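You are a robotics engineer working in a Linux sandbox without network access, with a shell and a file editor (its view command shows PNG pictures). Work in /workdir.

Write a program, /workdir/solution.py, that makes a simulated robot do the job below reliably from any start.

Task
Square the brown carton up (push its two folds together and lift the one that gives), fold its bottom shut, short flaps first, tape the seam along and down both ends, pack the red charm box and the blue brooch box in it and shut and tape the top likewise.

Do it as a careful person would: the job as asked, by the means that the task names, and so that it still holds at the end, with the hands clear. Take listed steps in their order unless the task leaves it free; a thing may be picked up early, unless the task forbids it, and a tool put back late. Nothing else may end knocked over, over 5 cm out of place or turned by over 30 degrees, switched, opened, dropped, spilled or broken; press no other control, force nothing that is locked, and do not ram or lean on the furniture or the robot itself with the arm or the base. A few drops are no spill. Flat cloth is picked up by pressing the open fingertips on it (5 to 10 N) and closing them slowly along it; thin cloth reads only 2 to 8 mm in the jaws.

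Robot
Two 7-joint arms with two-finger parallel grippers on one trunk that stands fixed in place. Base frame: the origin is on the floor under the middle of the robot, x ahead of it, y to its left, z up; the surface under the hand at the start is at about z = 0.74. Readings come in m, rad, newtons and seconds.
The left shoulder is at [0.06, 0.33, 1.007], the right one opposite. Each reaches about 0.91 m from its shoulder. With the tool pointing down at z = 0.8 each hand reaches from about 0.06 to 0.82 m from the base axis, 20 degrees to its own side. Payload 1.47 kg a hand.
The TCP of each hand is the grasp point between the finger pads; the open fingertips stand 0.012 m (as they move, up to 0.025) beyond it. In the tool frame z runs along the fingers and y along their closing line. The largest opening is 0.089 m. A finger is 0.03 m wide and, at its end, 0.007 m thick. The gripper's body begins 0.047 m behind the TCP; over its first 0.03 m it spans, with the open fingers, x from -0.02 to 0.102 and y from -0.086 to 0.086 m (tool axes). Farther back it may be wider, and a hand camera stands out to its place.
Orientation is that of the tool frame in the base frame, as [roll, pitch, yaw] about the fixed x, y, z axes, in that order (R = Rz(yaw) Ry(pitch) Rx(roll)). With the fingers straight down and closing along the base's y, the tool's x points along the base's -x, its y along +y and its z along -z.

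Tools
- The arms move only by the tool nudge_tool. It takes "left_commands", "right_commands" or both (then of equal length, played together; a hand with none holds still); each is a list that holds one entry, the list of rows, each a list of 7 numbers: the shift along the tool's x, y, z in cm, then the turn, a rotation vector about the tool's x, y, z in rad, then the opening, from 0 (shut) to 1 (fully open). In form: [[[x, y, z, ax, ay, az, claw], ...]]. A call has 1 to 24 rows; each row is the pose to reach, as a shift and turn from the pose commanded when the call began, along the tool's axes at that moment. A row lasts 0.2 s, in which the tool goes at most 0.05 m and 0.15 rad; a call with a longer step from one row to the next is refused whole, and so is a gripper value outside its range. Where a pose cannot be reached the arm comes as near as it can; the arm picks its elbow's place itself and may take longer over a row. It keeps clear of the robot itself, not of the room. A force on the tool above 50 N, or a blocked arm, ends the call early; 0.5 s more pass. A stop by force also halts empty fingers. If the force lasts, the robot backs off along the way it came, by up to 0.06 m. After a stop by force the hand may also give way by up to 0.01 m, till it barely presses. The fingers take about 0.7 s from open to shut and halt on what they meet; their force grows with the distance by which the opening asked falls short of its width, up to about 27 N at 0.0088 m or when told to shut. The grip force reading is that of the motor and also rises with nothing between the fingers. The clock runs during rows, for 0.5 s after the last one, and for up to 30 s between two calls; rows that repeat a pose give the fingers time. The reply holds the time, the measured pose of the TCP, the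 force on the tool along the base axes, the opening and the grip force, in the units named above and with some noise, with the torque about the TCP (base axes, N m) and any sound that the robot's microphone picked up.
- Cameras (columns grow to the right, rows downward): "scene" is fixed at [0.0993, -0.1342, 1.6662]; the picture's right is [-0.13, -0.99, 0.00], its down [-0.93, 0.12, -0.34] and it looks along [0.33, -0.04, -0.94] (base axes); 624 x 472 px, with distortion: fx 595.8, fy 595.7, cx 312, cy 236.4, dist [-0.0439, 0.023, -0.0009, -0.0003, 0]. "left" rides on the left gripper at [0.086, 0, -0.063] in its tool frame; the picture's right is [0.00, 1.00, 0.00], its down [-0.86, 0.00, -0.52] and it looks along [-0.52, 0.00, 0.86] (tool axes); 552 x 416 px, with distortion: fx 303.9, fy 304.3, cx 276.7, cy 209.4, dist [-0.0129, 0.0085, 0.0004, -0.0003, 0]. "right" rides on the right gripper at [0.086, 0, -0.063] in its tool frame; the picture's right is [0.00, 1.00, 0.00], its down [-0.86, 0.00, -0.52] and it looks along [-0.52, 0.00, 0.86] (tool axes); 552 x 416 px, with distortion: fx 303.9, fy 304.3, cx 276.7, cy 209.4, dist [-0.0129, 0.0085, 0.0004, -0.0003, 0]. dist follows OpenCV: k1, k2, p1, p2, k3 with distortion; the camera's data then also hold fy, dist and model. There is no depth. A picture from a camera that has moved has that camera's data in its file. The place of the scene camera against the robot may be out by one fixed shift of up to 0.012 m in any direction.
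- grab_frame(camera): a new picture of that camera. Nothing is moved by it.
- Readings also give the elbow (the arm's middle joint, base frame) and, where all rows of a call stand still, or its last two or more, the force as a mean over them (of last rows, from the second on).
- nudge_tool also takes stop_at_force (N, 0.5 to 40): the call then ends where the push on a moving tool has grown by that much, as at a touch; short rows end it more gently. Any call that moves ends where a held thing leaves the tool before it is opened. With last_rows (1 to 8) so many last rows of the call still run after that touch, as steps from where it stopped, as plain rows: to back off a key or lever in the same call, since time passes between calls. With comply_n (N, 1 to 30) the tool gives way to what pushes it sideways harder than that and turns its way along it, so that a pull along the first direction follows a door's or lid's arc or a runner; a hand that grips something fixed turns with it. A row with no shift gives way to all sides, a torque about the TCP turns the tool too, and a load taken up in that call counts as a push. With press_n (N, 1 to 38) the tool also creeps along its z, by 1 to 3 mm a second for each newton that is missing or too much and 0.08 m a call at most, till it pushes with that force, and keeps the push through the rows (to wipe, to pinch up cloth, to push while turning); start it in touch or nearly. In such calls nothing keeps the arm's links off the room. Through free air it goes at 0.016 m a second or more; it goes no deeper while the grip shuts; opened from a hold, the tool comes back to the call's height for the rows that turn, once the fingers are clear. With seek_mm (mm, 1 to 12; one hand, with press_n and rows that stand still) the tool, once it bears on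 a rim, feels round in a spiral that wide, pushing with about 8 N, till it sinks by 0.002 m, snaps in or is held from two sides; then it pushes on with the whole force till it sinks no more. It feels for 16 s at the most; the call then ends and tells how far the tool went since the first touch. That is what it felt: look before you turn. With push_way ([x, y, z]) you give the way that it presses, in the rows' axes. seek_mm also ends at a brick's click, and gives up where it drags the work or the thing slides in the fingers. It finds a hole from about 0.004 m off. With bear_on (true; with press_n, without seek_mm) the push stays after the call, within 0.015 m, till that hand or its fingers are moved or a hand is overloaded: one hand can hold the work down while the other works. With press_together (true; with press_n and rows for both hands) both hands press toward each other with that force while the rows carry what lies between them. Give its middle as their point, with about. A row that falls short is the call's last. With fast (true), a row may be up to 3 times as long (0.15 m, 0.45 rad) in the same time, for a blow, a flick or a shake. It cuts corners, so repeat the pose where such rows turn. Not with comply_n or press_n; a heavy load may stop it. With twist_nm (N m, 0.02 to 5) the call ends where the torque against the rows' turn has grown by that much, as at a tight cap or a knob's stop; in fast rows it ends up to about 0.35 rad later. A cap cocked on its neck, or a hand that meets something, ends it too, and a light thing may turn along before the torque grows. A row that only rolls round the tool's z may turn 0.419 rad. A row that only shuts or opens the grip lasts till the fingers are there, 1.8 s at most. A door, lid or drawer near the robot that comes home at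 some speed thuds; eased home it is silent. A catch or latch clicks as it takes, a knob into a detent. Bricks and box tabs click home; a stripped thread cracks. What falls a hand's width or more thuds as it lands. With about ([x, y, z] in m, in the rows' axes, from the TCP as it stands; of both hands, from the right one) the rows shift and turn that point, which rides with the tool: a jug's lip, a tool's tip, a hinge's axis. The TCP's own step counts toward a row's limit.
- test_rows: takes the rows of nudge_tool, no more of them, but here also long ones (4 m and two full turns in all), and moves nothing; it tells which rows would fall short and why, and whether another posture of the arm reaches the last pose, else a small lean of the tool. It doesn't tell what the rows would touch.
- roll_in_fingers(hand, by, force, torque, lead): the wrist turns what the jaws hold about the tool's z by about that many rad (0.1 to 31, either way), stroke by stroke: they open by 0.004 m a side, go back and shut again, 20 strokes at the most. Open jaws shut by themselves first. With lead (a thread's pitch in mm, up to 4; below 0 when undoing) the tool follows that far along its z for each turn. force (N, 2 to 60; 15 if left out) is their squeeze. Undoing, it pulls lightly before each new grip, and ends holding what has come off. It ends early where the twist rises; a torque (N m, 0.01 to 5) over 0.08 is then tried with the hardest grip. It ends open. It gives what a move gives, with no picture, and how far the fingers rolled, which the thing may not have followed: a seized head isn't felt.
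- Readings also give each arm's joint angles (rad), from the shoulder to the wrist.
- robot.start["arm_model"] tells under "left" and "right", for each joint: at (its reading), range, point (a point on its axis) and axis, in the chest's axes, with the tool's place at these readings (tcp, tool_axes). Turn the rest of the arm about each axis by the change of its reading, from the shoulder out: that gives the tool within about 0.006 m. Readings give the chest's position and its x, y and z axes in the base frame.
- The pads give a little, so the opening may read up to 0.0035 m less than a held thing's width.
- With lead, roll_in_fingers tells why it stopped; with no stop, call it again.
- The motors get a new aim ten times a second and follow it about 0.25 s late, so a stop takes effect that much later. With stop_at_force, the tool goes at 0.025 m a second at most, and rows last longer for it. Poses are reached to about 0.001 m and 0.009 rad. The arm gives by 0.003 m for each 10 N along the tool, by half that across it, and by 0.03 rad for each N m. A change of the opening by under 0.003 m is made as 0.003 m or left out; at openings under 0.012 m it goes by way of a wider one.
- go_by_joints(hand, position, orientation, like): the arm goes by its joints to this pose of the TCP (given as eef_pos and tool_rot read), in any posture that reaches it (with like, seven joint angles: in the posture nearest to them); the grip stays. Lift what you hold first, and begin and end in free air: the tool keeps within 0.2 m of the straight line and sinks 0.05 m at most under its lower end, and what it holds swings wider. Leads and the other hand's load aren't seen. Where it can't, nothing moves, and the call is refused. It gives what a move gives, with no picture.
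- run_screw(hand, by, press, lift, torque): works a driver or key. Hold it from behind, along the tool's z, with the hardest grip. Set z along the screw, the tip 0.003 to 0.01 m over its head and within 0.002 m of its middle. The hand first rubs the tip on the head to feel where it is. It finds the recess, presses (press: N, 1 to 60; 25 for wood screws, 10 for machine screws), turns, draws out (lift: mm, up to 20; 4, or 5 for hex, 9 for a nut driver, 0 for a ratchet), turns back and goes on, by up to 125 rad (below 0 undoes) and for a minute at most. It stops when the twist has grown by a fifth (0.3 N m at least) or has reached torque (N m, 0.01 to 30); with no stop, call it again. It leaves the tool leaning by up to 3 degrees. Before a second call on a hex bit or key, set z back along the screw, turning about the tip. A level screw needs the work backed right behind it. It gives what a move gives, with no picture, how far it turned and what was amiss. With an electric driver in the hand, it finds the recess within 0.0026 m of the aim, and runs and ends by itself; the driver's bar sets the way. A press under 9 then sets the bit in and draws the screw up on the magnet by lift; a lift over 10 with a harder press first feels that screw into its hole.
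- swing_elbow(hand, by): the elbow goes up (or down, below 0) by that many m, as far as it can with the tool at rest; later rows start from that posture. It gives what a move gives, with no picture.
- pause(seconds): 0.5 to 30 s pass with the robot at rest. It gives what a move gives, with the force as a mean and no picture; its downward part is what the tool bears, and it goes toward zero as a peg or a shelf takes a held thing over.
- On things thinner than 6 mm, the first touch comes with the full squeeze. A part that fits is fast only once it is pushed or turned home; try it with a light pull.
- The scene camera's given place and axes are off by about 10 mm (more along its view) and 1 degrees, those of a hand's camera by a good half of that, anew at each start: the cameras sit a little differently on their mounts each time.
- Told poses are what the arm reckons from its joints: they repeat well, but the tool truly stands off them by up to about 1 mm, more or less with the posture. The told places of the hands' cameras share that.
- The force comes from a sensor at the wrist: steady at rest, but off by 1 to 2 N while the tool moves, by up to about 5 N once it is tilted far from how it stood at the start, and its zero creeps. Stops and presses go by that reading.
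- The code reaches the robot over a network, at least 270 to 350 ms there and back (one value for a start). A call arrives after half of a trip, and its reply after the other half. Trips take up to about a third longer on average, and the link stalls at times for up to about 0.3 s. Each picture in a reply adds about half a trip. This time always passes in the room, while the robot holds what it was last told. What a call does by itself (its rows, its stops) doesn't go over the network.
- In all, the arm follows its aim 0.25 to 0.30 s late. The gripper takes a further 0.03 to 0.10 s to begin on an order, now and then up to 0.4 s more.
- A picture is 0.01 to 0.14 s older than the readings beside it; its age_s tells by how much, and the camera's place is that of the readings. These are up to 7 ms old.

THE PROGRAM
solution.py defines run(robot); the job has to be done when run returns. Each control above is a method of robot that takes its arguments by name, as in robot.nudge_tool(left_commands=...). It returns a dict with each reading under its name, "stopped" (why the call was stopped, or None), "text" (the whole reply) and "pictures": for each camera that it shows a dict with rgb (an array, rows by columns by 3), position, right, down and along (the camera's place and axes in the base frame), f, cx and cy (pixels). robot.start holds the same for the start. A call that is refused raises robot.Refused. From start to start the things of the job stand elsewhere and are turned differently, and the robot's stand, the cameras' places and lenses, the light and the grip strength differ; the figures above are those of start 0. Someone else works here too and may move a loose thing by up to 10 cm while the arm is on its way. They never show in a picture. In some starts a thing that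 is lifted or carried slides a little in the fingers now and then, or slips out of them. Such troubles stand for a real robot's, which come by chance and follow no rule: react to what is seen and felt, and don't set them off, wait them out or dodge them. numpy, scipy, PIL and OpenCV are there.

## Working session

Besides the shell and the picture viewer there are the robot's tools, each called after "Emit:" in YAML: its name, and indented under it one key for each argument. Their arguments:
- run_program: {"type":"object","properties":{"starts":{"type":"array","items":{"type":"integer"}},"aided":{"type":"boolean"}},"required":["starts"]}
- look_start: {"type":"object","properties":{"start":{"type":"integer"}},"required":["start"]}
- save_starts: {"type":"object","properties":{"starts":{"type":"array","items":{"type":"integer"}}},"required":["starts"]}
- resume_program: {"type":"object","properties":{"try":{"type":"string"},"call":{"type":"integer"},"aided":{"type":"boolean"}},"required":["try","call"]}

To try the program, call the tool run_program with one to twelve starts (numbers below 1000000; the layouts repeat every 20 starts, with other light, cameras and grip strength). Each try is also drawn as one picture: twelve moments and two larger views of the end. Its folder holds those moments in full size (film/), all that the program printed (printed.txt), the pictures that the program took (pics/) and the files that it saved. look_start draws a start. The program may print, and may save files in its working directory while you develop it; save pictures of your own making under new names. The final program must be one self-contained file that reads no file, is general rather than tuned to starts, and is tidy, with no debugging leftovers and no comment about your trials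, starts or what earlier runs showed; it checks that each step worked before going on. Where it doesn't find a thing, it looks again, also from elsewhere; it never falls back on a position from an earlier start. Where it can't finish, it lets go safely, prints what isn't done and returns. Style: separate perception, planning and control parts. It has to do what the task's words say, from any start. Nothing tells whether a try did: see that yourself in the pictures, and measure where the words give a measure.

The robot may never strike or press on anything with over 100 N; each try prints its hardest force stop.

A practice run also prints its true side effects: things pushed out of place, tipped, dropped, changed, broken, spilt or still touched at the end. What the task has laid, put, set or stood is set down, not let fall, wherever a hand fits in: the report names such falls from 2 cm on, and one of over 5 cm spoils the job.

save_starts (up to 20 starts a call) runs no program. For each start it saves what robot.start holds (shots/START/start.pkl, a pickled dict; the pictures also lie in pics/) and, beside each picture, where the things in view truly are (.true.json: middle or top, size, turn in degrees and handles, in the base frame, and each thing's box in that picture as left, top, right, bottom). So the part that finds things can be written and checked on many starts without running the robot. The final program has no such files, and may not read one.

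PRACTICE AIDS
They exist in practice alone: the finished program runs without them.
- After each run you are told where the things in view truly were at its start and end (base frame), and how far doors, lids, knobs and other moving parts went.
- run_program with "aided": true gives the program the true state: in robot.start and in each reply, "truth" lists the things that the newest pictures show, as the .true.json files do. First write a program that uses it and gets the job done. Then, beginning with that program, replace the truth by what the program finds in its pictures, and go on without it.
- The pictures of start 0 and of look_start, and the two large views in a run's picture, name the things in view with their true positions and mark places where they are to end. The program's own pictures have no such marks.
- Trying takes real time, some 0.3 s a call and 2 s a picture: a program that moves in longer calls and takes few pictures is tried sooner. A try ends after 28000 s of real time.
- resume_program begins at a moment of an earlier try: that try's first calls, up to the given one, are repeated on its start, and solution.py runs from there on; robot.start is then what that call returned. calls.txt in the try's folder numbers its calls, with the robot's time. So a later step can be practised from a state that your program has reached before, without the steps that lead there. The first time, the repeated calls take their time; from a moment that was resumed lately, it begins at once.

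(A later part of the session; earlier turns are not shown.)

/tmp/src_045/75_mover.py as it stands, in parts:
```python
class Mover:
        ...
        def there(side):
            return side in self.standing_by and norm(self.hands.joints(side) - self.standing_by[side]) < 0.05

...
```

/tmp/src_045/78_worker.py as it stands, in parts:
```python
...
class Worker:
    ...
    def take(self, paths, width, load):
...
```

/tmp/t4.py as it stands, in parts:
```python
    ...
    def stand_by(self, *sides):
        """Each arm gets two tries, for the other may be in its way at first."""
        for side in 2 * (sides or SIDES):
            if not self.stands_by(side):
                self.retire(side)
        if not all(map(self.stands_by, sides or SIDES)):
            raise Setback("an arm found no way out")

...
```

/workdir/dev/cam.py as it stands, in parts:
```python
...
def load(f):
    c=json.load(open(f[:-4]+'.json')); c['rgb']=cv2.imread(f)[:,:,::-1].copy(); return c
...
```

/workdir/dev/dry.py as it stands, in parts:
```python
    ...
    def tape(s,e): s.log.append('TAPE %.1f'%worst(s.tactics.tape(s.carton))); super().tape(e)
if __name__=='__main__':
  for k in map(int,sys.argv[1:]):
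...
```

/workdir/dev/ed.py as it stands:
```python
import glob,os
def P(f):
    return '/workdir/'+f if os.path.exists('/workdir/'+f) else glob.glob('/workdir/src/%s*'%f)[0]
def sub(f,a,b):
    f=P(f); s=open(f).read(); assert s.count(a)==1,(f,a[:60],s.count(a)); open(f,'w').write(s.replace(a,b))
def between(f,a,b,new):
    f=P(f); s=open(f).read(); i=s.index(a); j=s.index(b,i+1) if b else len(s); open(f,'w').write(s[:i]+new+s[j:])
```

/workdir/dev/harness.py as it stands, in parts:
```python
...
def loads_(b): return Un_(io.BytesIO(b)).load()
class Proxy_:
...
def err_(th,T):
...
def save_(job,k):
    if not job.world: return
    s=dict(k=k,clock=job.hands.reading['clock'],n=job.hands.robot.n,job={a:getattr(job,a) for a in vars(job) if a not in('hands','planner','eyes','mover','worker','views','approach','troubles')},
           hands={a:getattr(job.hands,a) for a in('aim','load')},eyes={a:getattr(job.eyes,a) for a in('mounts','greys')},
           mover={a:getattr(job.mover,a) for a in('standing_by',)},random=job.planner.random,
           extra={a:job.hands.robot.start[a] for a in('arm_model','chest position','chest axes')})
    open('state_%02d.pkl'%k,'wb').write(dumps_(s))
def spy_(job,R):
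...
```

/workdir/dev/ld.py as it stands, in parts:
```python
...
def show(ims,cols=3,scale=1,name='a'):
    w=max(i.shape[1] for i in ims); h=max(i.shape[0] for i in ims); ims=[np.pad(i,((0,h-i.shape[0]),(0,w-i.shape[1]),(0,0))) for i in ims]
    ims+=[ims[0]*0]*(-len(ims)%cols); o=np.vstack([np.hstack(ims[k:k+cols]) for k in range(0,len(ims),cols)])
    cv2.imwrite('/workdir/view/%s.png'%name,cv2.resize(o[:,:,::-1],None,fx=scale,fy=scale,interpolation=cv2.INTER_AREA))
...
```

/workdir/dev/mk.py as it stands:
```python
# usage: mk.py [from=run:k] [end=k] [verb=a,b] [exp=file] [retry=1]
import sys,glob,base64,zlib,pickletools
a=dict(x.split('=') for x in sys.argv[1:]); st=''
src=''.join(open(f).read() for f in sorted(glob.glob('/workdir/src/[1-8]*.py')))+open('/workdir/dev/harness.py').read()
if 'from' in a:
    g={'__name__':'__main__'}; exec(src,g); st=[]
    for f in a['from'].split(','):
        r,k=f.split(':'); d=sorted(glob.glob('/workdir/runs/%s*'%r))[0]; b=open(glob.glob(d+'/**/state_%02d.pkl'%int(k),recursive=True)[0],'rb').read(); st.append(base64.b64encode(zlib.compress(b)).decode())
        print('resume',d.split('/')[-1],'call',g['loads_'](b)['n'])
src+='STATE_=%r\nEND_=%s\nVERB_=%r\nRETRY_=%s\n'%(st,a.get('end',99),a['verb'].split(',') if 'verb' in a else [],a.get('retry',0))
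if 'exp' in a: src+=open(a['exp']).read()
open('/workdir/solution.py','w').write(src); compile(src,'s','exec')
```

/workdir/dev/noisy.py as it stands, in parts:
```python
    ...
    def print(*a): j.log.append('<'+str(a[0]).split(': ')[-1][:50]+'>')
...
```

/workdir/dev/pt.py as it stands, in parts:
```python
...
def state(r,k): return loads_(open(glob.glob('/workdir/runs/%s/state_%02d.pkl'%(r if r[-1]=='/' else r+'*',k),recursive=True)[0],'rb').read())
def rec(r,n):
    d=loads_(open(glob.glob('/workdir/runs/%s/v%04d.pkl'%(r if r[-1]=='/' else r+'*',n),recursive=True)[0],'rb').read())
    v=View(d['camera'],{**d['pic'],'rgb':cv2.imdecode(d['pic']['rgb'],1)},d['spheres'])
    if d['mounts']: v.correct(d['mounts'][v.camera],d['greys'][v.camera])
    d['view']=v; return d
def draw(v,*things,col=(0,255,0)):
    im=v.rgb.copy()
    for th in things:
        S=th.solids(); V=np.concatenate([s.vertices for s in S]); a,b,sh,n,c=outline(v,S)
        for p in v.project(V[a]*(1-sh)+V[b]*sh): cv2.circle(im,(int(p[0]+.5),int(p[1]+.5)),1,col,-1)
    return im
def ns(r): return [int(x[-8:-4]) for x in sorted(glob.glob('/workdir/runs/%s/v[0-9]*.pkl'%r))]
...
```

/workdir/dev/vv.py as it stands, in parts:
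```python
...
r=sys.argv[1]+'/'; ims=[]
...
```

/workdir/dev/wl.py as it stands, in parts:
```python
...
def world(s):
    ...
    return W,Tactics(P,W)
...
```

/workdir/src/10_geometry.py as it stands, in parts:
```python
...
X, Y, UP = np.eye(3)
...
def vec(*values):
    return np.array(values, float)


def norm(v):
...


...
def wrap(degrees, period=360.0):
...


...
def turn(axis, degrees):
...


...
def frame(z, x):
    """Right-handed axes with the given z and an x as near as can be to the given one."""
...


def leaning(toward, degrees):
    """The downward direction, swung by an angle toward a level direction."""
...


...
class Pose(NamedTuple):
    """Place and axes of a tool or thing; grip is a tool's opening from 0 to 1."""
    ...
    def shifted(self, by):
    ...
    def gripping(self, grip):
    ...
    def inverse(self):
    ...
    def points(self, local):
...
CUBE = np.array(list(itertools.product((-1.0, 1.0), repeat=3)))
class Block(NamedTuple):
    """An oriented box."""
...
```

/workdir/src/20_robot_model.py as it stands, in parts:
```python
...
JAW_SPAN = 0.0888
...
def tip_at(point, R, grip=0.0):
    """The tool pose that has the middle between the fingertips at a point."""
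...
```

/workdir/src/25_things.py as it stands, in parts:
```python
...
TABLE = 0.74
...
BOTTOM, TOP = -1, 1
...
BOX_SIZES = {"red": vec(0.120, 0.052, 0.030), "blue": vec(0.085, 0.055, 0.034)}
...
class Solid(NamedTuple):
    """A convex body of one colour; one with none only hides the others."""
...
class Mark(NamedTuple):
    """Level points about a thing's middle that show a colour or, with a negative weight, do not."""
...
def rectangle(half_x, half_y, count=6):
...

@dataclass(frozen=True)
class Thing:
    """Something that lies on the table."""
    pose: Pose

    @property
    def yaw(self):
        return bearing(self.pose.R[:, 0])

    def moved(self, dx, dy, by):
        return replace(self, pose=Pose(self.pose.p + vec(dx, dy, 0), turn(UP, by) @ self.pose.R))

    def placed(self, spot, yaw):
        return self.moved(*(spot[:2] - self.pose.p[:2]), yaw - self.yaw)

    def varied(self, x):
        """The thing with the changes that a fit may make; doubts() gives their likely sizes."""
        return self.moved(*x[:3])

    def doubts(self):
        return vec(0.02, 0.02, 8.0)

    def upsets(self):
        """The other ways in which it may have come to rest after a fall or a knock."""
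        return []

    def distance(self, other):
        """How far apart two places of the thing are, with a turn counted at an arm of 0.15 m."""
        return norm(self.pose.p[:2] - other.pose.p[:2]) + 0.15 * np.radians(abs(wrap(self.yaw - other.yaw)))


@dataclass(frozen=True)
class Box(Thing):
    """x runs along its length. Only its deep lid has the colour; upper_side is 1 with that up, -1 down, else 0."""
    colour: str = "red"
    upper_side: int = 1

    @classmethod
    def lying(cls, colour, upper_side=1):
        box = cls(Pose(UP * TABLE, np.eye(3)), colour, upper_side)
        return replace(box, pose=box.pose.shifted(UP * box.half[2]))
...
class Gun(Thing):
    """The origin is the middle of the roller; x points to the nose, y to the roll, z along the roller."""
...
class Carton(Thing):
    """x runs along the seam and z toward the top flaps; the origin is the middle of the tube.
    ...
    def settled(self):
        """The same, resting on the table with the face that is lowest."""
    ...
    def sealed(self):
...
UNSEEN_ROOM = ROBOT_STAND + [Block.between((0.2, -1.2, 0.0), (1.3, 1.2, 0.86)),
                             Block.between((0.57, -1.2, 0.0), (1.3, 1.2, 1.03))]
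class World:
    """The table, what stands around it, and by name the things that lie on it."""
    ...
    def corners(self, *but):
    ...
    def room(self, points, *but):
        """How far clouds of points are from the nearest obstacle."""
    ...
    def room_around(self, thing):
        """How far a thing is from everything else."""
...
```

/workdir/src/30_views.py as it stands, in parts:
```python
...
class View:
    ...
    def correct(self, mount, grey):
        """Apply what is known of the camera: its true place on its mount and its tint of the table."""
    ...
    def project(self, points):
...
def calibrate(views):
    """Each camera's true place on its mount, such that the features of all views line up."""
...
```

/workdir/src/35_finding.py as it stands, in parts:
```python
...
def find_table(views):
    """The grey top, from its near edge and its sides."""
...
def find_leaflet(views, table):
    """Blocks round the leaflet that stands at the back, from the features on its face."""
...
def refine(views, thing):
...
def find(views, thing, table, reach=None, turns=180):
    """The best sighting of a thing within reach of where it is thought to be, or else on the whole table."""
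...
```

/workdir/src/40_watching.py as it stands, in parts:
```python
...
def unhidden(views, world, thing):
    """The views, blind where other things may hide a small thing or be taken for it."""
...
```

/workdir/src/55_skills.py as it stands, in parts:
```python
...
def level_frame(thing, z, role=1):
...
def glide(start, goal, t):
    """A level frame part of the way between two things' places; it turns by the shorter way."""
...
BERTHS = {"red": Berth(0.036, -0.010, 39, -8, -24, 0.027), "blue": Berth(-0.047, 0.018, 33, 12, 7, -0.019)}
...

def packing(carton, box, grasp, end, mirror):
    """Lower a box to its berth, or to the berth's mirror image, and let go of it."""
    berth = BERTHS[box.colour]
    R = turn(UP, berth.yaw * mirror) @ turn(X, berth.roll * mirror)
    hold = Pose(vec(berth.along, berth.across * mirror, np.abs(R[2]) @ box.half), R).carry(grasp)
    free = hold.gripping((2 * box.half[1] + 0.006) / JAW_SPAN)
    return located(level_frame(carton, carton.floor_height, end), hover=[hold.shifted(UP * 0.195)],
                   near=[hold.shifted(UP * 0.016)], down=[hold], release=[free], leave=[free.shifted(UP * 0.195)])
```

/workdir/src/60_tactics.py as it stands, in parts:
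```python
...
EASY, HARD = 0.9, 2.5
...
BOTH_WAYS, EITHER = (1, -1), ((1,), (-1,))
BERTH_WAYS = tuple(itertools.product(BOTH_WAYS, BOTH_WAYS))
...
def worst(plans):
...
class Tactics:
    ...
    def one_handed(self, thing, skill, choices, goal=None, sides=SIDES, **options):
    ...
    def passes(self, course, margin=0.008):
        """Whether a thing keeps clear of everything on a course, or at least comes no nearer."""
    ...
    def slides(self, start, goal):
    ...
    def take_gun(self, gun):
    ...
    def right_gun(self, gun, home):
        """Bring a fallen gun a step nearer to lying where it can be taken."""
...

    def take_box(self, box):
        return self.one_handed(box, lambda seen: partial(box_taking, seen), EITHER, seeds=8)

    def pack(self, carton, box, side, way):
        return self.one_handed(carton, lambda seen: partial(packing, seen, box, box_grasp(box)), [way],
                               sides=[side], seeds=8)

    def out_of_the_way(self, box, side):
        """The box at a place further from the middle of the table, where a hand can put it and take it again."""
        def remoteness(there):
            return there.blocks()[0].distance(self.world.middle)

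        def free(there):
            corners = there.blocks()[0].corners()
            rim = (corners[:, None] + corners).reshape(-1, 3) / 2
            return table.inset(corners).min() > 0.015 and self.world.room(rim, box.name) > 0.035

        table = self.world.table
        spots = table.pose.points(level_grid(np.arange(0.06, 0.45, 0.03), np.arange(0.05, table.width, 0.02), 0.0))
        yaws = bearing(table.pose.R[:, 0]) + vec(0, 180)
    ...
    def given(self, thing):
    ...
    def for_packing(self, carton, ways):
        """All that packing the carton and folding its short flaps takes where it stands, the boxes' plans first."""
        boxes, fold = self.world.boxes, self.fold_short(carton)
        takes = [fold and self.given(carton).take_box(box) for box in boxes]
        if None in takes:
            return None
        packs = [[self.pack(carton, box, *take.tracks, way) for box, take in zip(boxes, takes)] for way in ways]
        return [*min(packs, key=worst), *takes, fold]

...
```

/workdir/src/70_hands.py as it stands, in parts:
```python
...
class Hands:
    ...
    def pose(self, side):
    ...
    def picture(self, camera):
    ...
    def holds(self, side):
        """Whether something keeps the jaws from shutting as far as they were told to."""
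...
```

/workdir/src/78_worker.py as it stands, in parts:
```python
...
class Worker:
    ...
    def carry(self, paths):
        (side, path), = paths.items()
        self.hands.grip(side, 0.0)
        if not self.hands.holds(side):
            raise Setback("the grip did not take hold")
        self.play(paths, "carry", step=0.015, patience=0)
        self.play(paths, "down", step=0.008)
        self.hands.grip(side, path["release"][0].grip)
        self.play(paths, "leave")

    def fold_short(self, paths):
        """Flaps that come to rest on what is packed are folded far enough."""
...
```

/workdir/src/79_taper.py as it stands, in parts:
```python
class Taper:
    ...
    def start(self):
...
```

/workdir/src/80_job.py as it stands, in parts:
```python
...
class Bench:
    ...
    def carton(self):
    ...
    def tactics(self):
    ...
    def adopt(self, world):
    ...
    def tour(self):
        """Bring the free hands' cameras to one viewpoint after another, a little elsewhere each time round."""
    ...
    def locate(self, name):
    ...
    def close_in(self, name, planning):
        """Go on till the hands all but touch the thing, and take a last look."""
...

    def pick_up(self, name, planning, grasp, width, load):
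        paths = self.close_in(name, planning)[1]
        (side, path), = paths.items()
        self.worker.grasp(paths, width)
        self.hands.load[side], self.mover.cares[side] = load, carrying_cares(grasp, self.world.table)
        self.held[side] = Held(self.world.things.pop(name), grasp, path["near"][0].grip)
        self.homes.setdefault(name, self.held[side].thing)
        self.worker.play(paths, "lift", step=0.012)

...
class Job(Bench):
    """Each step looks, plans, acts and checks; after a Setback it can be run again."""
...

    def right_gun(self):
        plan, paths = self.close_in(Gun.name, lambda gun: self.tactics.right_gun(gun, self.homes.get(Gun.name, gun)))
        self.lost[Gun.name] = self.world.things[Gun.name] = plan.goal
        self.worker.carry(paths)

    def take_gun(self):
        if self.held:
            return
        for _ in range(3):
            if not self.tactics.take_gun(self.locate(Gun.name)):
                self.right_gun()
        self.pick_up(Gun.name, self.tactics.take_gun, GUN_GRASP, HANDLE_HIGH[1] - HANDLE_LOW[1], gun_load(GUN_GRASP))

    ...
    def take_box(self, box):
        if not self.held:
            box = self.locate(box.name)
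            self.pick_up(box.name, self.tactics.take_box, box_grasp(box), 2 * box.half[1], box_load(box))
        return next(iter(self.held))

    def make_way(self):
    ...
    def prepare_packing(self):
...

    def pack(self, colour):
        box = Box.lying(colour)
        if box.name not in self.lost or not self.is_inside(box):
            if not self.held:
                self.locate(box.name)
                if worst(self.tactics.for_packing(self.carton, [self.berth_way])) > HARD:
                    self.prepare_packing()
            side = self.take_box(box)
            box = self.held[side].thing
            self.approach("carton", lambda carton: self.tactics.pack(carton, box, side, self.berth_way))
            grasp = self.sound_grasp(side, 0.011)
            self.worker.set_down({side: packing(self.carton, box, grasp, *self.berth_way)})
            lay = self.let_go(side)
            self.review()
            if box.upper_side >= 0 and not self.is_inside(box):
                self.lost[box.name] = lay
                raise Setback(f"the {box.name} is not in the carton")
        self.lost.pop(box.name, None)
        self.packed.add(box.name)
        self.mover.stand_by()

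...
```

```bash
cd /workdir && cp -r src bak/src_086 && sed -n 1,75p src/30_views.py && cat > /tmp/e.py <<'EOF'
exec(open('/workdir/dev/ed.py').read())
between('25','@dataclass(frozen=True)\nclass Box(Thing):','@dataclass(frozen=True)\nclass Gun(Thing):','''@dataclass(frozen=True)
class Box(Thing):
    """x runs along its length or, while it stands on an end, along its width.

    Only its deep lid has the colour; upper_side is 1 with that up, -1 with it down and 0 with it toward y.
    """
    colour: str = "red"
    upper_side: int = 1
    on_end: bool = False

    @classmethod
    def lying(cls, colour, upper_side=1, on_end=False):
        box = cls(Pose(UP * TABLE, np.eye(3)), colour, upper_side, on_end)
        return replace(box, pose=box.pose.shifted(UP * box.half[2]))

    @property
    def name(self):
        return self.colour + " box"

    @property
    def half(self):
        return BOX_SIZES[self.colour][[0, 1, 2] if self.upper_side else [1, 2, 0] if self.on_end else [0, 2, 1]] / 2

    def upsets(self):
        rests = ((1, False), (-1, False), (0, False), (0, True))
        return [Box.lying(self.colour, *rest).placed(self.pose.p, self.yaw) for rest in rests]

    def blocks(self):
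        return [Block(self.pose.p, self.pose.R, self.half)]

    def skin(self):
        return self.pose.points((CUBE[:, None] + CUBE).reshape(-1, 3) / 2 * self.half)

    def part(self, share):
        """So much of its thickness from the lid's side or, below zero, from the base's."""
        less = (1 - abs(share)) * self.half * (UP if self.upper_side else Y)
        return Block(self.pose.points(less * np.sign(share) * (self.upper_side or 1)), self.pose.R, self.half - less)

    def lid(self):
        return self.part(0.6)

    def solids(self):
        base = [Solid(block.corners()) for block in self.blocks() if self.upper_side < 1]
        return [Solid(self.lid().corners(), self.colour), *base]

    def marks(self):
        centre, _, half = self.lid()
        middle = self.pose.inverse().points(centre)[:2]
        z, inset, weight = (centre[2], 0.0, 2.0) if self.upper_side < 0 else (centre[2] + half[2], 0.006, 1.0)
        return [Mark(self.colour, z, middle + rectangle(*half[:2] - inset), weight),
                Mark(self.colour, z, middle + rectangle(*half[:2] + 0.012), -0.5)]


''')
sub('55','''def packing(carton, box,''','''def laying_down(box, there, camera, lean):
    """Take a box that stands on an end by its top, and lay it on its base at another place and turn."""
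    grip = 2 * box.half[0] / JAW_SPAN
    grasp = tip_at(vec(0, 0.002, box.half[2] - 0.022), frame(leaning(-Y, lean), Y * camera), grip)

    def hand(t, lift=0.0):
        R = turn(X, 90 * t)
        tipped = glide(box, there, t).carry(Pose(UP * (np.abs(R[2]) @ box.half + lift), R))
        return tipped.carry(grasp).gripping(grip - 0.004 / JAW_SPAN)

    around, free = hand(0).gripping(1.0), hand(1).gripping(1.0)
    return dict(hover=[around.shifted(UP * 0.08)], near=[around], carry=[hand(t, 0.01) for t in np.linspace(0, 1, 9)],
                down=[hand(1)], release=[free], leave=[free.shifted(UP * 0.08)])


def packing(carton, box,''')
sub('60','''    def take_box(self, box):
        return self.one_handed(box, lambda seen: partial(box_taking, seen), EITHER, seeds=8)
''','''    def take_box(self, box):
        if box.on_end:
            return None
        return self.one_handed(box, lambda seen: partial(box_taking, seen), EITHER, seeds=8)

    def lay_down(self, box):
        """Lay a box that stands on an end at the nearest place where it can then be taken."""
        def lay(there):
            goal = Box.lying(box.colour).placed(there.pose.p, there.yaw - 90)
            clear = self.world.table.inset(goal.skin()).min() > 0.01 and self.world.room_around(goal) > 0.02
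            if not (clear and self.passes(self.slides(box, there)) and self.take_box(goal)):
                return None
            return self.one_handed(box, lambda seen: partial(laying_down, seen, there),
                                   list(itertools.product(BOTH_WAYS, (30, 45, 60))), goal, seeds=8)

        shifts = sorted(itertools.product(np.linspace(-0.1, 0.1, 5), repeat=2), key=norm)
        places = (box.moved(*shift, by) for shift in shifts for by in (0, 60, -60, 120, -120))
        return next((plan for plan in map(lay, places) if worst([plan]) < HARD), None)
''')
sub('60','''            corners = there.blocks()[0].corners()
            rim = (corners[:, None] + corners).reshape(-1, 3) / 2
            return table.inset(corners).min() > 0.015 and self.world.room(rim, box.name) > 0.035
''','''            return table.inset(there.skin()).min() > 0.015 and self.world.room(there.skin(), box.name) > 0.035
''')
sub('60','''        boxes, fold = self.world.boxes, self.fold_short(carton)
        takes = [fold and self.given(carton).take_box(box) for box in boxes]
        if None in takes:
            return None
        packs = [[self.pack(carton, box, *take.tracks, way) for box, take in zip(boxes, takes)] for way in ways]
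''','''        boxes, fold, then = self.world.boxes, self.fold_short(carton), self.given(carton)
        takes = [fold and (then.lay_down(box) if box.on_end else then.take_box(box)) for box in boxes]
        if None in takes:
            return None
        packs = [[self.pack(carton, take.goal or box, *take.tracks, way) for box, take in zip(boxes, takes)]
                 for way in ways]
''')
sub('78','''        self.hands.grip(side, 0.0)
        if not self.hands.holds(side):''','''        self.hands.grip(side, path["carry"][0].grip)
        if not self.hands.holds(side):''')
between('80','    def right_gun(self):','    def take_gun(self):','''    def right_gun(self):
        self.set_right(Gun.name, lambda gun: self.tactics.right_gun(gun, self.homes.get(Gun.name, gun)))

''')
sub('80','''    def pick_up(self, name,''','''    def set_right(self, name, planning):
        """Turn a thing that has fallen; how it then lies is to be seen anew."""
        plan, paths = self.close_in(name, planning)
        self.lost[name] = self.world.things[name] = plan.goal
        self.worker.carry(paths)

    def pick_up(self, name,''')
sub('80','''    def pack(self, colour):
''','''    def ready_box(self, name):
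        """See to it that a box lies so that a hand can take it and bring it into the carton."""
        for _ in range(3):
            self.locate(name)
            if worst(self.tactics.for_packing(self.carton, [self.berth_way])) > HARD:
                self.prepare_packing()
            if not self.locate(name).on_end:
                return
            self.set_right(name, self.tactics.lay_down)

    def pack(self, colour):
''')
sub('80','''                self.locate(box.name)
                if worst(self.tactics.for_packing(self.carton, [self.berth_way])) > HARD:
                    self.prepare_packing()
            side''','''                self.ready_box(box.name)
            side''')
EOF
python3 /tmp/e.py && grep -n "def holds" -A8 src/70_hands.py
cat > exp/rebuild103.py <<'EOF'
def run(robot):
    import builtins
    R=Proxy_(robot,466,EXTRA_); job=Job(R); spy_(job,R)
    job.mover.blocks=lambda:UNSEEN_ROOM+[Block.between((0.2,-1.2,0),(1.3,1.2,0.93))]
    job.views=[job.hands.picture(c) for c in job.tour()]; job.eyes.calibrate(job.views); V=job.views
    table=find_table(V); W=World(table,find_leaflet(V,table)); job.adopt(W)
    c=Carton(Pose(np.zeros(3),frame(UP*BOTTOM,X))).settled().sealed(); c=c.tipped(X,180).settled()
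    for t in (c,Gun.lying()):
        s=find(V,t,table); W.things[t.name]=s.thing; print(t.name,s.support,err_(s.thing,R.T))
    job.lost['blue box']=Box.lying('blue').placed(vec(.45,.1,0),0); job.packed={'red box'}
    print({k:v for k,v in R.T.items() if 'box' in k}, W.things['carton'].pose)
    red=R.T['red charm box']; C=W.things['carton']
    def d(way):
        f=level_frame(C,0,way[0]); b=BERTHS['red']; return norm(f.points(vec(b.along,b.across*way[1],0))[:2]-red['centre'][:2])+abs(wrap(C.yaw+b.yaw*way[1]-red['yaw']+90,180))/1000
    job.berth_way=min(BERTH_WAYS,key=d); print(job.berth_way,[d(w) for w in BERTH_WAYS])
    job.mover.stand_by(); save_(job,11); print('n',R.n)
EOF
python3 - <<'EOF'
import pickle,numpy as np
s=pickle.load(open('/workdir/shots/103/start.pkl','rb'))
import json
e={a:s[a] for a in('arm_model','chest position','chest axes')}
open('/tmp/x103.py','w').write('EXTRA_='+json.dumps(e,default=lambda o:o.tolist())+'\n'+open('/workdir/exp/rebuild103.py').read())
EOF
python3 dev/mk.py exp=/tmp/x103.py
```

```text
# ======================================================================================
# Perception: pictures and cameras
# ======================================================================================

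# Hue, its leeway, and the strengths of tint at which likeness rises and falls, all against the table's grey.
COLOURS = {"grey": (0, 360, (-1, -0.5, 0.07, 0.13)), "tan": (57, 11, (0.24, 0.33, 0.60, 0.75)),
           "orange": (63, 11, (0.55, 0.70, 3, 4)), "red": (3, 16, (0.35, 0.55, 3, 4)),
           "blue": (-120, 22, (0.14, 0.24, 3, 4))}


class View:
    """A picture with the camera that took it and the robot's hull at that moment."""

    def __init__(self, camera, picture, spheres):
        self.camera = camera
        self.rgb = np.asarray(picture["rgb"], np.uint8)
        self.focal = vec(picture["f"], picture.get("fy", picture["f"]))
        self.middle = vec(picture["cx"], picture["cy"])
        self.dist = np.array(picture.get("dist", np.zeros(5)), float)
        axes = np.column_stack([picture["right"], picture["down"], picture["along"]])
        self.told = Pose(vec(*picture["position"]), Rotation.from_matrix(axes).as_matrix())
        self.pose = self.told
        self.clear = self.clear_of(spheres)
        self.soft = cv2.GaussianBlur(self.rgb.astype(np.float32), (0, 0), 0.7) + 6
        self.shade = np.log(self.soft)
        self.tint = -np.diff(self.shade, axis=2)
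        self.grey = np.zeros(2, np.float32)
        self.maps = {}

    def correct(self, mount, grey):
        """Apply what is known of the camera: its true place on its mount and its tint of the table."""
        self.pose, self.grey, self.maps = self.told.carry(mount), np.float32(grey), {}
        return self

    def likeness(self, colour):
        """From 0 to 1, how well each pixel has that colour."""
        if colour not in self.maps:
            hue, spread, strengths = COLOURS[colour]
            x, y = np.moveaxis(self.tint - self.grey, 2, 0)
            off = np.abs(wrap(np.degrees(np.arctan2(y, x)) - hue))
            like = np.interp(np.hypot(x, y), strengths, (0, 1, 1, 0)) * np.clip(2 - off / spread, 0, 1)
            self.maps[colour] = like.astype(np.float32)
        return self.maps[colour]

    def rays(self, pixels):
        """Directions in the camera's own axes."""
        K = np.array([[self.focal[0], 0, self.middle[0]], [0, self.focal[1], self.middle[1]], [0, 0, 1]])
        flat = cv2.undistortPoints(np.asarray(pixels, float).reshape(-1, 1, 2), K, self.dist)[:, 0]
        return unit(np.c_[flat, np.ones(len(flat))])

    def project(self, points):
        local = (points - self.pose.p) @ self.pose.R
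        xy = local[..., :2] / np.maximum(local[..., 2:], 1e-3)
        k1, k2, p1, p2, _ = self.dist
        x, y = np.clip(xy[..., 0], -2, 2), np.clip(xy[..., 1], -2, 2)
        r = x * x + y * y
        radial = 1 + k1 * r + k2 * r * r
        bent = np.stack([x * radial + 2 * p1 * x * y + p2 * (r + 2 * x * x),
                         y * radial + 2 * p2 * x * y + p1 * (r + 2 * y * y)], -1)
        return bent * self.focal + self.middle

    def clear_of(self, spheres):
        """1 where the robot cannot be in the picture, else 0."""
        height, width = self.rgb.shape[:2]
        grid = np.stack(np.meshgrid(np.arange(1.5, width, 4), np.arange(1.5, height, 4)), -1)
        centres = (spheres[:, :3] - self.told.p) @ self.told.R
        radii, reach = spheres[:, 3] * 1.1 + 0.008, norm(centres)
        seen = (reach > radii + 0.012) & (centres[:, 2] > 0)
        hidden = self.rays(grid) @ unit(centres[seen]).T > np.sqrt(1 - (radii[seen] / reach[seen]) ** 2)
        clear = 1 - hidden.any(1).reshape(grid.shape[:2]).astype(np.float32)
        return cv2.resize(clear, (width, height), interpolation=cv2.INTER_NEAREST)

    def without(self, blocks):
        """The same view, blind where the blocks may hide something."""
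        view = copy(self)
107:    def holds(self, side):
108-        """Whether something keeps the jaws from shutting as far as they were told to."""
109-        return self.opening(side) > self.aim[side].grip * JAW_SPAN + 0.0018
110-
111-    def row(self, side, pose):
112-        local = self.aim[side].inverse().carry(pose)
113-        shift, twist = local.p * 100, Rotation.from_matrix(local.R).as_rotvec()
114-        return [*shift.tolist(), *twist.tolist(), float(np.clip(pose.grip, 0, 1))]
115-
```

Emit:
resume_program:
  try: "086_start103"
  call: 466
  aided: true

```text
start 103: the program crashed; ended at 835 s after 0 calls; force stops 0; side effects: order brooch was dropped, not set down; blue brooch box was let fall 18 cm into its place; picture: runs/088_start103/film.png
truly, at the start (base frame, m): brown carton middle [0.545, -0.128, 0.742], turned -96.0 degrees; red charm box middle [0.623, 0.004, 0.755], turned -94.0 degrees; brown carton inside top [0.501, -0.124, 0.818], turned -96.0 degrees; blue brooch box middle [0.608, 0.129, 0.757], turned 67.0 degrees; brown carton left bottom flap middle [0.463, -0.09, 0.748], turned to 0.0 degrees (shut 90.0, open 0.0); brown carton back bottom flap middle [0.442, -0.269, 0.751], turned to 0.0 degrees (shut 90.0, open 0.0); brown carton left wall middle [0.548, -0.098, 0.748], turned to 2.0 degrees (shut 90.0, open 0.0); brown carton front bottom flap middle [0.457, -0.119, 0.742], turned to 0.0 degrees (shut 90.0, open 0.0); brown carton back wall middle [0.53, -0.277, 0.751], turned to 178.0 degrees (shut 90.0, open 0.0); brown carton left top flap middle [0.632, -0.106, 0.748], turned to 0.0 degrees (shut 90.0, open 0.0); brown carton back top flap middle [0.619, -0.286, 0.751], turned to 0.0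 degrees (shut 90.0, open 0.0); brown carton front top flap middle [0.633, -0.137, 0.742], turned to 0.0 degrees (shut 90.0, open 0.0); red tape gun middle [0.543, -0.492, 0.769], turned -1.0 degrees
truly, at the end (base frame, m): brown carton middle [0.421, -0.177, 0.792], turned 61.0 degrees; red charm box middle [0.503, -0.168, 0.762], turned -71.0 degrees; brown carton inside top [0.489, -0.213, 0.748], turned 61.0 degrees; blue brooch box middle [0.538, -0.078, 0.782], turned 50.0 degrees; brown carton left top flap middle [0.439, -0.304, 0.877], turned to 0.0 degrees (shut 90.0, open 0.0); brown carton right top flap middle [0.541, -0.116, 0.877], turned to -0.1 degrees (shut 90.0, open 0.0); brown carton front top flap middle [0.422, -0.177, 0.881], turned to 0.6 degrees (shut 90.0, open 0.0); brown carton back top flap middle [0.559, -0.244, 0.881], turned to 0.1 degrees (shut 90.0, open 0.0)
truly, parts that move: brown carton left bottom flap turns from 90 (shut) to 0 (open) degrees: 0 at the start, 0 to 127.5 on the way, 89.9 at the end; brown carton back bottom flap turns from 90 (shut) to 0 (open) degrees: 0 at the start, -2.3 to 90.3 on the way, 90.2 at the end; brown carton left wall turns from 90 (shut) to 0 (open) degrees: 2 at the start, 2 to 135 on the way, 87.4 at the end; brown carton front bottom flap turns from 90 (shut) to 0 (open) degrees: 0 at the start, -0.6 to 90.7 on the way, 90.2 at the end; brown carton back wall turns from 90 (shut) to 0 (open) degrees: 178 at the start, 45 to 178 on the way, 92.6 at the end; brown carton left top flap turns from 90 (shut) to 0 (open) degrees: 0 at the start, 0 to 0 on the way, 0 at the end; brown carton back top flap turns from 90 (shut) to 0 (open) degrees: 0 at the start, -2.4 to 1.4 on the way, 0.1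 at the end; brown carton front top flap turns from 90 (shut) to 0 (open) degrees: 0 at the start, -0.2 to 1.2 on the way, 0.6 at the end
unpy>", line 88, in _run_code
  File "solution.py", line 2957, in <module>
    EXTRA_={"arm_model": {"left": {"at": [0.60196, -0.08692, -0.08273, 2.0663, -0.00838, 1.16134, -2.62009], "range": [[-3.05433, 3.05433], [-2.02458, 2.05949], [-3.05433, 3.05433], [-0.05236, 3.15905], [-3.05433, 3.05433], [-1.65806, 3.10669], [-3.05433, 3.05433]], "point": [[0.06, 0.33, 0.0], [0.06, 0.33, 0.0], [0.039, 0.3444, 0.2919], [0.0844, 0.3185, 0.2964], [0.3838, 0.1467, 0.2314], [0.3838, 0.1467, 0.2314], [0.4497, 0.1088, 0.1344]], "axis": [[0.0, 0.0, -1.0], [0.5663, 0.8242, 0.0], [0.0716, -0.0492, -0.9962], [0.4965, 0.868, -0.0072], [-0.7951, 0.458, 0.3976], [0.4993, 0.8664, 0.0004], [-0.0008, -0.0001, 1.0]], "slides": [false, false, false, false, false, false, false], "tcp": [0.4498, 0.1088, -0.0154], "tool_axes": [[-1.0, 0.0013, -0.0008], [0.0013, 1.0, 0.0001], [0.0008, 0.0001, -1.0]]}, "right": {"at": [1.57865, -0.68522, -0.88575, 2.05879, -0.51348, 1.56224, -2.315], "range": [[-3.05433, 3.05433], [-2.02458, 2.05949], [-3.05433, 3.05433], [-0.05236, 3.15905], [-3.05433, 3.05433], [-1.65806, 3.10669], [-3.05433, 3.05433]], "point": [[0.06, -0.33, 0.0], [0.06, -0.33, 0.0], [0.0615, -0.5154, 0.2269], [0.1019, -0.4894, 0.2479], [0.3625, -0.263, 0.3122], [0.3625, -0.263, 0.3122], [0.4141, -0.2073, 0.2152]], "axis": [[0.0, 0.0, 1.0], [-1.0, -0.0078, 0.0], [0.0049, -0.6329, 0.7743], [-0.6374, 0.5946, 0.4901], [0.6783, 0.7348, -0.0093], [-0.7348, 0.6783, -0.0012], [0.0004, -0.0013, -1.0]], "slides": [false, false, false, false, false, false, false], "tcp": [0.4142, -0.2075, 0.0654], "tool_axes": [[-1.0, 0.0012, -0.0004], [0.0012, 1.0, -0.0013], [0.0004, -0.0013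, -1.0]]}}, "chest position": [0.0, 0.0001, 1.007], "chest axes": [[1.0, -0.0003, 0.0], [0.0003, 1.0, 0.0], [0.0, 0.0, 1.0]]}
                                                                                                                                                                                                                                                                                                                                                                                                                                                                                                                                                                                                                                                              ^^^^^
NameError: name 'false' is not defined. Did you mean: 'False'?
```

```bash
cd /workdir && sed -i '1s/false/False/g' /tmp/x103.py && python3 dev/mk.py exp=/tmp/x103.py
```

```text
(no output)
```

Emit:
resume_program:
  try: "086_start103"
  call: 466
  aided: true

```text
start 103: the program ran to its end; ended at 908 s after 46 calls; force stops 0; side effects: order brooch was dropped, not set down; blue brooch box was let fall 18 cm into its place; picture: runs/089_start103/film.png
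truly, at the start (base frame, m): brown carton middle [0.545, -0.128, 0.742], turned -96.0 degrees; red charm box middle [0.623, 0.004, 0.755], turned -94.0 degrees; brown carton inside top [0.501, -0.124, 0.818], turned -96.0 degrees; blue brooch box middle [0.608, 0.129, 0.757], turned 67.0 degrees; brown carton left bottom flap middle [0.463, -0.09, 0.748], turned to 0.0 degrees (shut 90.0, open 0.0); brown carton back bottom flap middle [0.442, -0.269, 0.751], turned to 0.0 degrees (shut 90.0, open 0.0); brown carton left wall middle [0.548, -0.098, 0.748], turned to 2.0 degrees (shut 90.0, open 0.0); brown carton front bottom flap middle [0.457, -0.119, 0.742], turned to 0.0 degrees (shut 90.0, open 0.0); brown carton back wall middle [0.53, -0.277, 0.751], turned to 178.0 degrees (shut 90.0, open 0.0); brown carton left top flap middle [0.632, -0.106, 0.748], turned to 0.0 degrees (shut 90.0, open 0.0); brown carton back top flap middle [0.619, -0.286, 0.751], turned to 0.0 degrees (shut 90.0, open 0.0); brown carton front top flap middle [0.633, -0.137, 0.742], turned to 0.0 degrees (shut 90.0, open 0.0); red tape gun middle [0.543, -0.492, 0.769], turned -1.0 degrees
truly, at the end (base frame, m): brown carton middle [0.421, -0.177, 0.792], turned 61.0 degrees; red charm box middle [0.503, -0.168, 0.762], turned -71.0 degrees; brown carton inside top [0.489, -0.213, 0.748], turned 61.0 degrees; blue brooch box middle [0.538, -0.078, 0.782], turned 50.0 degrees; brown carton left top flap middle [0.439, -0.304, 0.877], turned to 0.0 degrees (shut 90.0, open 0.0); brown carton front top flap middle [0.422, -0.177, 0.881], turned to 0.6 degrees (shut 90.0, open 0.0); brown carton back top flap middle [0.559, -0.244, 0.881], turned to 0.1 degrees (shut 90.0, open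 0.0); brown carton left wall middle [0.439, -0.304, 0.792], turned to 87.4 degrees (shut 90.0, open 0.0)
truly, parts that move: brown carton left bottom flap turns from 90 (shut) to 0 (open) degrees: 0 at the start, 0 to 89.9 on the way, 89.9 at the end; brown carton back bottom flap turns from 90 (shut) to 0 (open) degrees: 0 at the start, 0 to 90.2 on the way, 90.2 at the end; brown carton left wall turns from 90 (shut) to 0 (open) degrees: 2 at the start, 2 to 87.4 on the way, 87.4 at the end; brown carton front bottom flap turns from 90 (shut) to 0 (open) degrees: 0 at the start, 0 to 90.2 on the way, 90.2 at the end; brown carton back wall turns from 90 (shut) to 0 (open) degrees: 178 at the start, 92.6 to 178 on the way, 92.6 at the end; brown carton left top flap turns from 90 (shut) to 0 (open) degrees: 0 at the start, 0 to 0 on the way, 0 at the end; brown carton back top flap turns from 90 (shut) to 0 (open) degrees: 0 at the start, 0 to 0.1 on the way, 0.1 at the end; brown carton front top flap turns from 90 (shut) to 0 (open) degrees: 0 at the start, 0 to 0.6 on the way, 0.6 at the end
carton 0.8938931297709923 -0,1,2/0.6
tape gun 0.6916524701873935 -0,1,0/0.8
{'red charm box': {'name': 'red charm box', 'centre': [0.503, -0.168, 0.762], 'size': [0.052, 0.12, 0.03], 'yaw': -71.0, 'tilt': 0, 'foot_top_z': [0.747, 0.777]}, 'blue brooch box': {'name': 'blue brooch box', 'centre': [0.538, -0.078, 0.782], 'size': [0.055, 0.085, 0.034], 'yaw': 50.0, 'tilt': 90, 'foot_top_z': [0.74, 0.825]}} Pose(p=array([ 0.489, -0.21 ,  0.794]), R=array([[ 0.476, -0.879, -0.   ],
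       [ 0.879,  0.476,  0.   ],
       [ 0.   , -0.   ,  1.   ]]), grip=0.0)
(1, -1) [np.float64(0.10146838447303735), np.float64(0.01156950802991119), np.float64(0.16140560663668535), np.float64(0.08545901773592629)]
n 512
```

```bash
cd /workdir && cat dev/vv.py dev/ld.py | head -60; ls runs/089_start103; grep -l TOPPLED runs/*/log.txt | xargs grep -H "TOPPLED"; cat > /tmp/scan.py <<'EOF'
exec(open('/workdir/dev/vv.py').read().split("if __name__")[0])
import glob
for d in sorted(glob.glob('/workdir/runs/0[5-8]*')):
    seen={}
    for f in sorted(glob.glob(d+'/v*.pkl')):
        try: r=loads_(open(f,'rb').read())
        except Exception as e: continue
        for n,t in r['T'].items():
            if 'box' in n and t.get('tilt',0)>60: seen.setdefault((n,round(t['tilt']),round(t['centre'][2],3)),[]).append(r['n'])
    seen={k:v for k,v in seen.items() if k[2]<0.81}
    if seen: print(d.split('/')[-1],{k:(v[0],v[-1],len(v)) for k,v in seen.items()})
EOF
python3 /tmp/scan.py 2>&1 | tail -20
```

```text
# vv.py run n1 n2 ... -> view/a.png (3 per row)
exec(open('/workdir/dev/pt.py').read())
r=sys.argv[1]+'/'; ims=[]
for n in map(int,sys.argv[2:]):
    d=rec(r,n); im=draw(d['view'],*d['world'].things.values()) if os.environ.get('D') else d['view'].rgb.copy()
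    im=cv2.resize(im,(520,392)); cv2.putText(im,'%d %s'%(n,d['camera']),(4,16),0,0.55,(255,255,0),2); ims.append(im)
while len(ims)%3: ims.append(ims[0]*0)
cv2.imwrite('/workdir/view/a.png',np.vstack([np.hstack(ims[i:i+3]) for i in range(0,len(ims),3)])[...,::-1])
import sys,pickle,time,glob,json,os
exec(''.join(open(f).read() for f in sorted(glob.glob('/workdir/src/[1-8]*.py'))))
np.set_printoptions(precision=3,suppress=True,linewidth=200)
SURV=sorted(glob.glob('/workdir/runs/03[012]_start*/survey.pkl'),key=lambda f:int(f.split('start')[1].split('/')[0]))
def start(s): return pickle.load(open('/workdir/shots/%d/start.pkl'%s,'rb'))
def shot_truth(s):
    T={}
    for f in glob.glob('/workdir/shots/%d/pics/*.true.json'%s):
        d=json.load(open(f)); T.update({t['name']:t for t in (d['things'] if isinstance(d,dict) else d)})
    return T
def survey(f,cal=True):
    s=int(f.split('start')[1].split('/')[0]); data,T=pickle.load(open(f,'rb')); T={**shot_truth(s),**T}
    views=[View(*d) for d in data]
    if cal:
        c=f[:-4]+'_cal.pkl'
        if not os.path.exists(c): pickle.dump({k:tuple(v) for k,v in calibrate(views).items()},open(c,'wb'))
        fx={k:Pose(*v) for k,v in pickle.load(open(c,'rb')).items()}
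        for c in fx:
            own=[v for v in views if v.camera==c]
            for v in own: v.correct(fx[c],(0,0))
            g=table_tint(own)
            for v in own: v.correct(fx[c],g)
    return s,views,T
def show(ims,cols=3,scale=1,name='a'):
    w=max(i.shape[1] for i in ims); h=max(i.shape[0] for i in ims); ims=[np.pad(i,((0,h-i.shape[0]),(0,w-i.shape[1]),(0,0))) for i in ims]
    ims+=[ims[0]*0]*(-len(ims)%cols); o=np.vstack([np.hstack(ims[k:k+cols]) for k in range(0,len(ims),cols)])
    cv2.imwrite('/workdir/view/%s.png'%name,cv2.resize(o[:,:,::-1],None,fx=scale,fy=scale,interpolation=cv2.INTER_AREA))
class Fake:
    def __init__(s,st): s.start=st
calls.txt
film
film.png
pics
printed.txt
q.txt
solution.py
state_11.pkl
v0475.pkl
v0479.pkl
v0484.pkl
v0488.pkl
v0493.pkl
v0499.pkl
v0503.pkl
v0507.pkl
v0510.pkl
v0511.pkl
v0512.pkl
runs/064_start44/log.txt:TOPPLED 488 {'centre': [0.669, 0.251, 0.755], 'yaw': -103.0, 'tilt': 0} 1 [0.673 0.252 0.755] -13.270475771668385
runs/064_start44/log.txt:TOPPLED 511 {'centre': [0.492, 0.147, 0.757], 'yaw': -144.0, 'tilt': 0} 1 [0.494 0.147 0.757] 125.78952362467767
runs/066_start44/log.txt:TOPPLED 537 78 {'centre': [0.674, 0.17, 0.755], 'yaw': -45.0, 'tilt': 0} 1 [0.678 0.169 0.755] 44.62040718902929
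runs/066_start44/log.txt:TOPPLED 559 82 {'centre': [0.696, 0.27, 0.755], 'yaw': 47.0, 'tilt': 0} 1 [0.7   0.27  0.755] -42.75389185948514
runs/066_start44/log.txt:TOPPLED 582 86 {'centre': [0.531, 0.101, 0.766], 'yaw': -53.0, 'tilt': 90} 0 [ 0.506 -0.386  0.766] -171.08156795903096
runs/067_start44/log.txt:TOPPLED 552 75 {'centre': [0.463, 0.104, 0.757], 'yaw': -92.0, 'tilt': 0} 1 [0.466 0.104 0.757] 178.07723721502865
runs/067_start44/log.txt:TOPPLED 594 81 {'centre': [0.472, 0.095, 0.757], 'yaw': -97.0, 'tilt': 0} 1 [0.475 0.095 0.757] 173.03029505467913
runs/067_start44/log.txt:TOPPLED 617 84 {'centre': [0.485, 0.09, 0.757], 'yaw': -89.0, 'tilt': 0} 1 [0.487 0.089 0.757] 179.86455154141657
runs/067_start44/log.txt:TOPPLED 643 72 {'centre': [0.648, 0.187, 0.755], 'yaw': -92.0, 'tilt': 0} 1 [0.651 0.187 0.755] -2.646245031618615
runs/067_start44/log.txt:TOPPLED 665 75 {'centre': [0.637, 0.145, 0.755], 'yaw': -91.0, 'tilt': 0} 1 [0.64  0.145 0.755] -1.667804127915177
runs/067_start44/log.txt:TOPPLED 687 78 {'centre': [0.639, 0.142, 0.755], 'yaw': -90.0, 'tilt': 0} 1 [0.642 0.142 0.755] -0.3621354084136085
runs/067_start44/log.txt:TOPPLED 709 81 {'centre': [0.639, 0.141, 0.755], 'yaw': -92.0, 'tilt': 0} 1 [0.642 0.141 0.755] -1.5726452948836251
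runs/067_start44/log.txt:TOPPLED 731 84 {'centre': [0.64, 0.137, 0.755], 'yaw': -93.0, 'tilt': 0} 1 [0.643 0.137 0.755] -3.02670481241972
runs/067_start44/log.txt:TOPPLED 753 87 {'centre': [0.633, 0.134, 0.755], 'yaw': -102.0, 'tilt': 0} 1 [0.635 0.133 0.755] -11.670383744669216
Traceback (most recent call last):
  File "/tmp/scan.py", line 1, in <module>
    exec(open('/workdir/dev/vv.py').read().split("if __name__")[0])
    ~~~~^^^^^^^^^^^^^^^^^^^^^^^^^^^^^^^^^^^^^^^^^^^^^^^^^^^^^^^^^^^
  File "<string>", line 3, in <module>
IndexError: list index out of range
```

```bash
cd /workdir && cat dev/pt.py; sed -i "1s#.*#exec(open('/workdir/dev/pt.py').read())#" /tmp/scan.py; python3 /tmp/scan.py 2>&1 | tail -20
```

```text
exec(open('/workdir/dev/ld.py').read()); exec(open('/workdir/dev/harness.py').read().split('def run(robot)')[0])
def state(r,k): return loads_(open(glob.glob('/workdir/runs/%s/state_%02d.pkl'%(r if r[-1]=='/' else r+'*',k),recursive=True)[0],'rb').read())
def rec(r,n):
    d=loads_(open(glob.glob('/workdir/runs/%s/v%04d.pkl'%(r if r[-1]=='/' else r+'*',n),recursive=True)[0],'rb').read())
    v=View(d['camera'],{**d['pic'],'rgb':cv2.imdecode(d['pic']['rgb'],1)},d['spheres'])
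    if d['mounts']: v.correct(d['mounts'][v.camera],d['greys'][v.camera])
    d['view']=v; return d
def draw(v,*things,col=(0,255,0)):
    im=v.rgb.copy()
    for th in things:
        S=th.solids(); V=np.concatenate([s.vertices for s in S]); a,b,sh,n,c=outline(v,S)
        for p in v.project(V[a]*(1-sh)+V[b]*sh): cv2.circle(im,(int(p[0]+.5),int(p[1]+.5)),1,col,-1)
    return im
def ns(r): return [int(x[-8:-4]) for x in sorted(glob.glob('/workdir/runs/%s/v[0-9]*.pkl'%r))]
def lines(r,*keys): return [(int(l.split('#')[1].split()[0]),l.strip()) for l in open('/workdir/runs/'+r+'/log.txt') if '#' in l and all(k in l for k in keys)]
def runs(p): return [x.split('/')[-1]+'/' for x in sorted(glob.glob('/workdir/runs/%s*'%p))]
052_start15 {('blue brooch box', 180, 0.017): (112, 113, 2)}
058_start28 {('blue brooch box', 180, 0.017): (114, 114, 1)}
058_start35 {('blue brooch box', 180, 0.017): (110, 127, 18)}
063_start44 {('red charm box', 90, 0.766): (424, 472, 15)}
066_start44 {('red charm box', 90, 0.766): (580, 591, 7)}
089_start103 {('blue brooch box', 90, 0.782): (475, 512, 11)}
```

```bash
cd /workdir && cat > dev/t_upset.py <<'EOF'
exec(open('/workdir/dev/pt.py').read())
NAME={'red':'red charm box','blue':'blue brooch box'}
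def case(r,n0,n1,colour,st=None):
    D=[rec(r+'/',n) for n in ns(r) if n0<=n<=n1]; V=[d['view'] for d in D]; W=D[-1]['world']
    if st:
        S=state(r+'/',st); W=S['job']['world']
        for v in V: v.correct(S['eyes']['mounts'][v.camera],S['eyes']['greys'][v.camera])
    T=[d['T'][NAME[colour]] for d in D if NAME[colour] in d['T']][-1]
    return r,V,W,Box.lying(colour),T
def report(r,V,W,b,T,pics=False):
    print(r,len(V),T['centre'],T['yaw'],T['tilt']); U=unhidden(V,W,b); found=[]
    for g in b.upsets():
        s=find(U,g,W.table); t=s.thing; found.append(s)
        tw=refine(U,t.moved(*(2*(t.lid().centre-t.pose.p))[:2],180))
        print('  ',t.upper_side,t.on_end,'s%.2f'%s.support,((t.pose.p-T['centre'])*1000).round(0),'%.0f'%t.yaw,*(['| twin s%.2f'%tw.support,((tw.thing.pose.p-T['centre'])*1000).round(0),'%.0f'%tw.thing.yaw] if not t.upper_side else []))
    if pics:
        t=max(found,key=lambda s:s.support).thing; ims=[]
        for v,u in zip(V,U):
            x,y=v.project(vec(*T['centre'])).astype(int); h,w=v.rgb.shape[:2]
            if 0<x<w and 0<y<h:
                im=draw(u,t); im=(im*(0.6+0.4*u.clear[...,None])).astype(np.uint8); ims.append(cv2.resize(np.pad(im,((50,50),(50,50),(0,0)))[y:y+100,x:x+100],(300,300),interpolation=cv2.INTER_CUBIC))
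        show(ims,4)
if __name__=='__main__':
    report(*case('089_start103',0,999,'blue',11),True)
    for r in ('063_start44','066_start44'):
        print([(n,d['camera'][0],d['T']['red charm box']['centre'][:2],d['T']['red charm box']['tilt']) for n in ns(r) for d in [rec(r+'/',n)] if d['T'].get('red charm box',{}).get('tilt',0)>60])
EOF
python3 dev/t_upset.py
```

```text
089_start103 11 [0.538, -0.078, 0.782] 50.0 90
   1 False s0.05 [ 16.  11. -25.] 89
   -1 False s0.13 [ 78.   3. -25.] -149
   0 False s0.14 [ 23.  15. -15.] -126 | twin s0.10 [ 44.  -0. -15.] 53
   0 True s0.69 [-1.  0.  0.] -133 | twin s0.25 [ 25. -24.   0.] 47
[(424, 'l', [0.672, 0.212], 90), (430, 'l', [0.672, 0.212], 90), (435, 'l', [0.672, 0.212], 90), (439, 'l', [0.672, 0.212], 90), (444, 'r', [0.672, 0.212], 90), (450, 'r', [0.672, 0.212], 90), (454, 'r', [0.672, 0.212], 90), (458, 'r', [0.672, 0.212], 90), (461, 's', [0.672, 0.212], 90), (462, 'l', [0.672, 0.212], 90), (463, 'r', [0.672, 0.212], 90), (467, 's', [0.672, 0.212], 90), (468, 'l', [0.672, 0.212], 90), (471, 's', [0.672, 0.212], 90), (472, 'l', [0.672, 0.212], 90)]
[(580, 's', [0.531, 0.101], 90), (581, 'l', [0.531, 0.101], 90), (582, 'r', [0.531, 0.101], 90), (586, 's', [0.531, 0.101], 90), (587, 'r', [0.531, 0.101], 90), (590, 's', [0.531, 0.101], 90), (591, 'r', [0.531, 0.101], 90)]
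```

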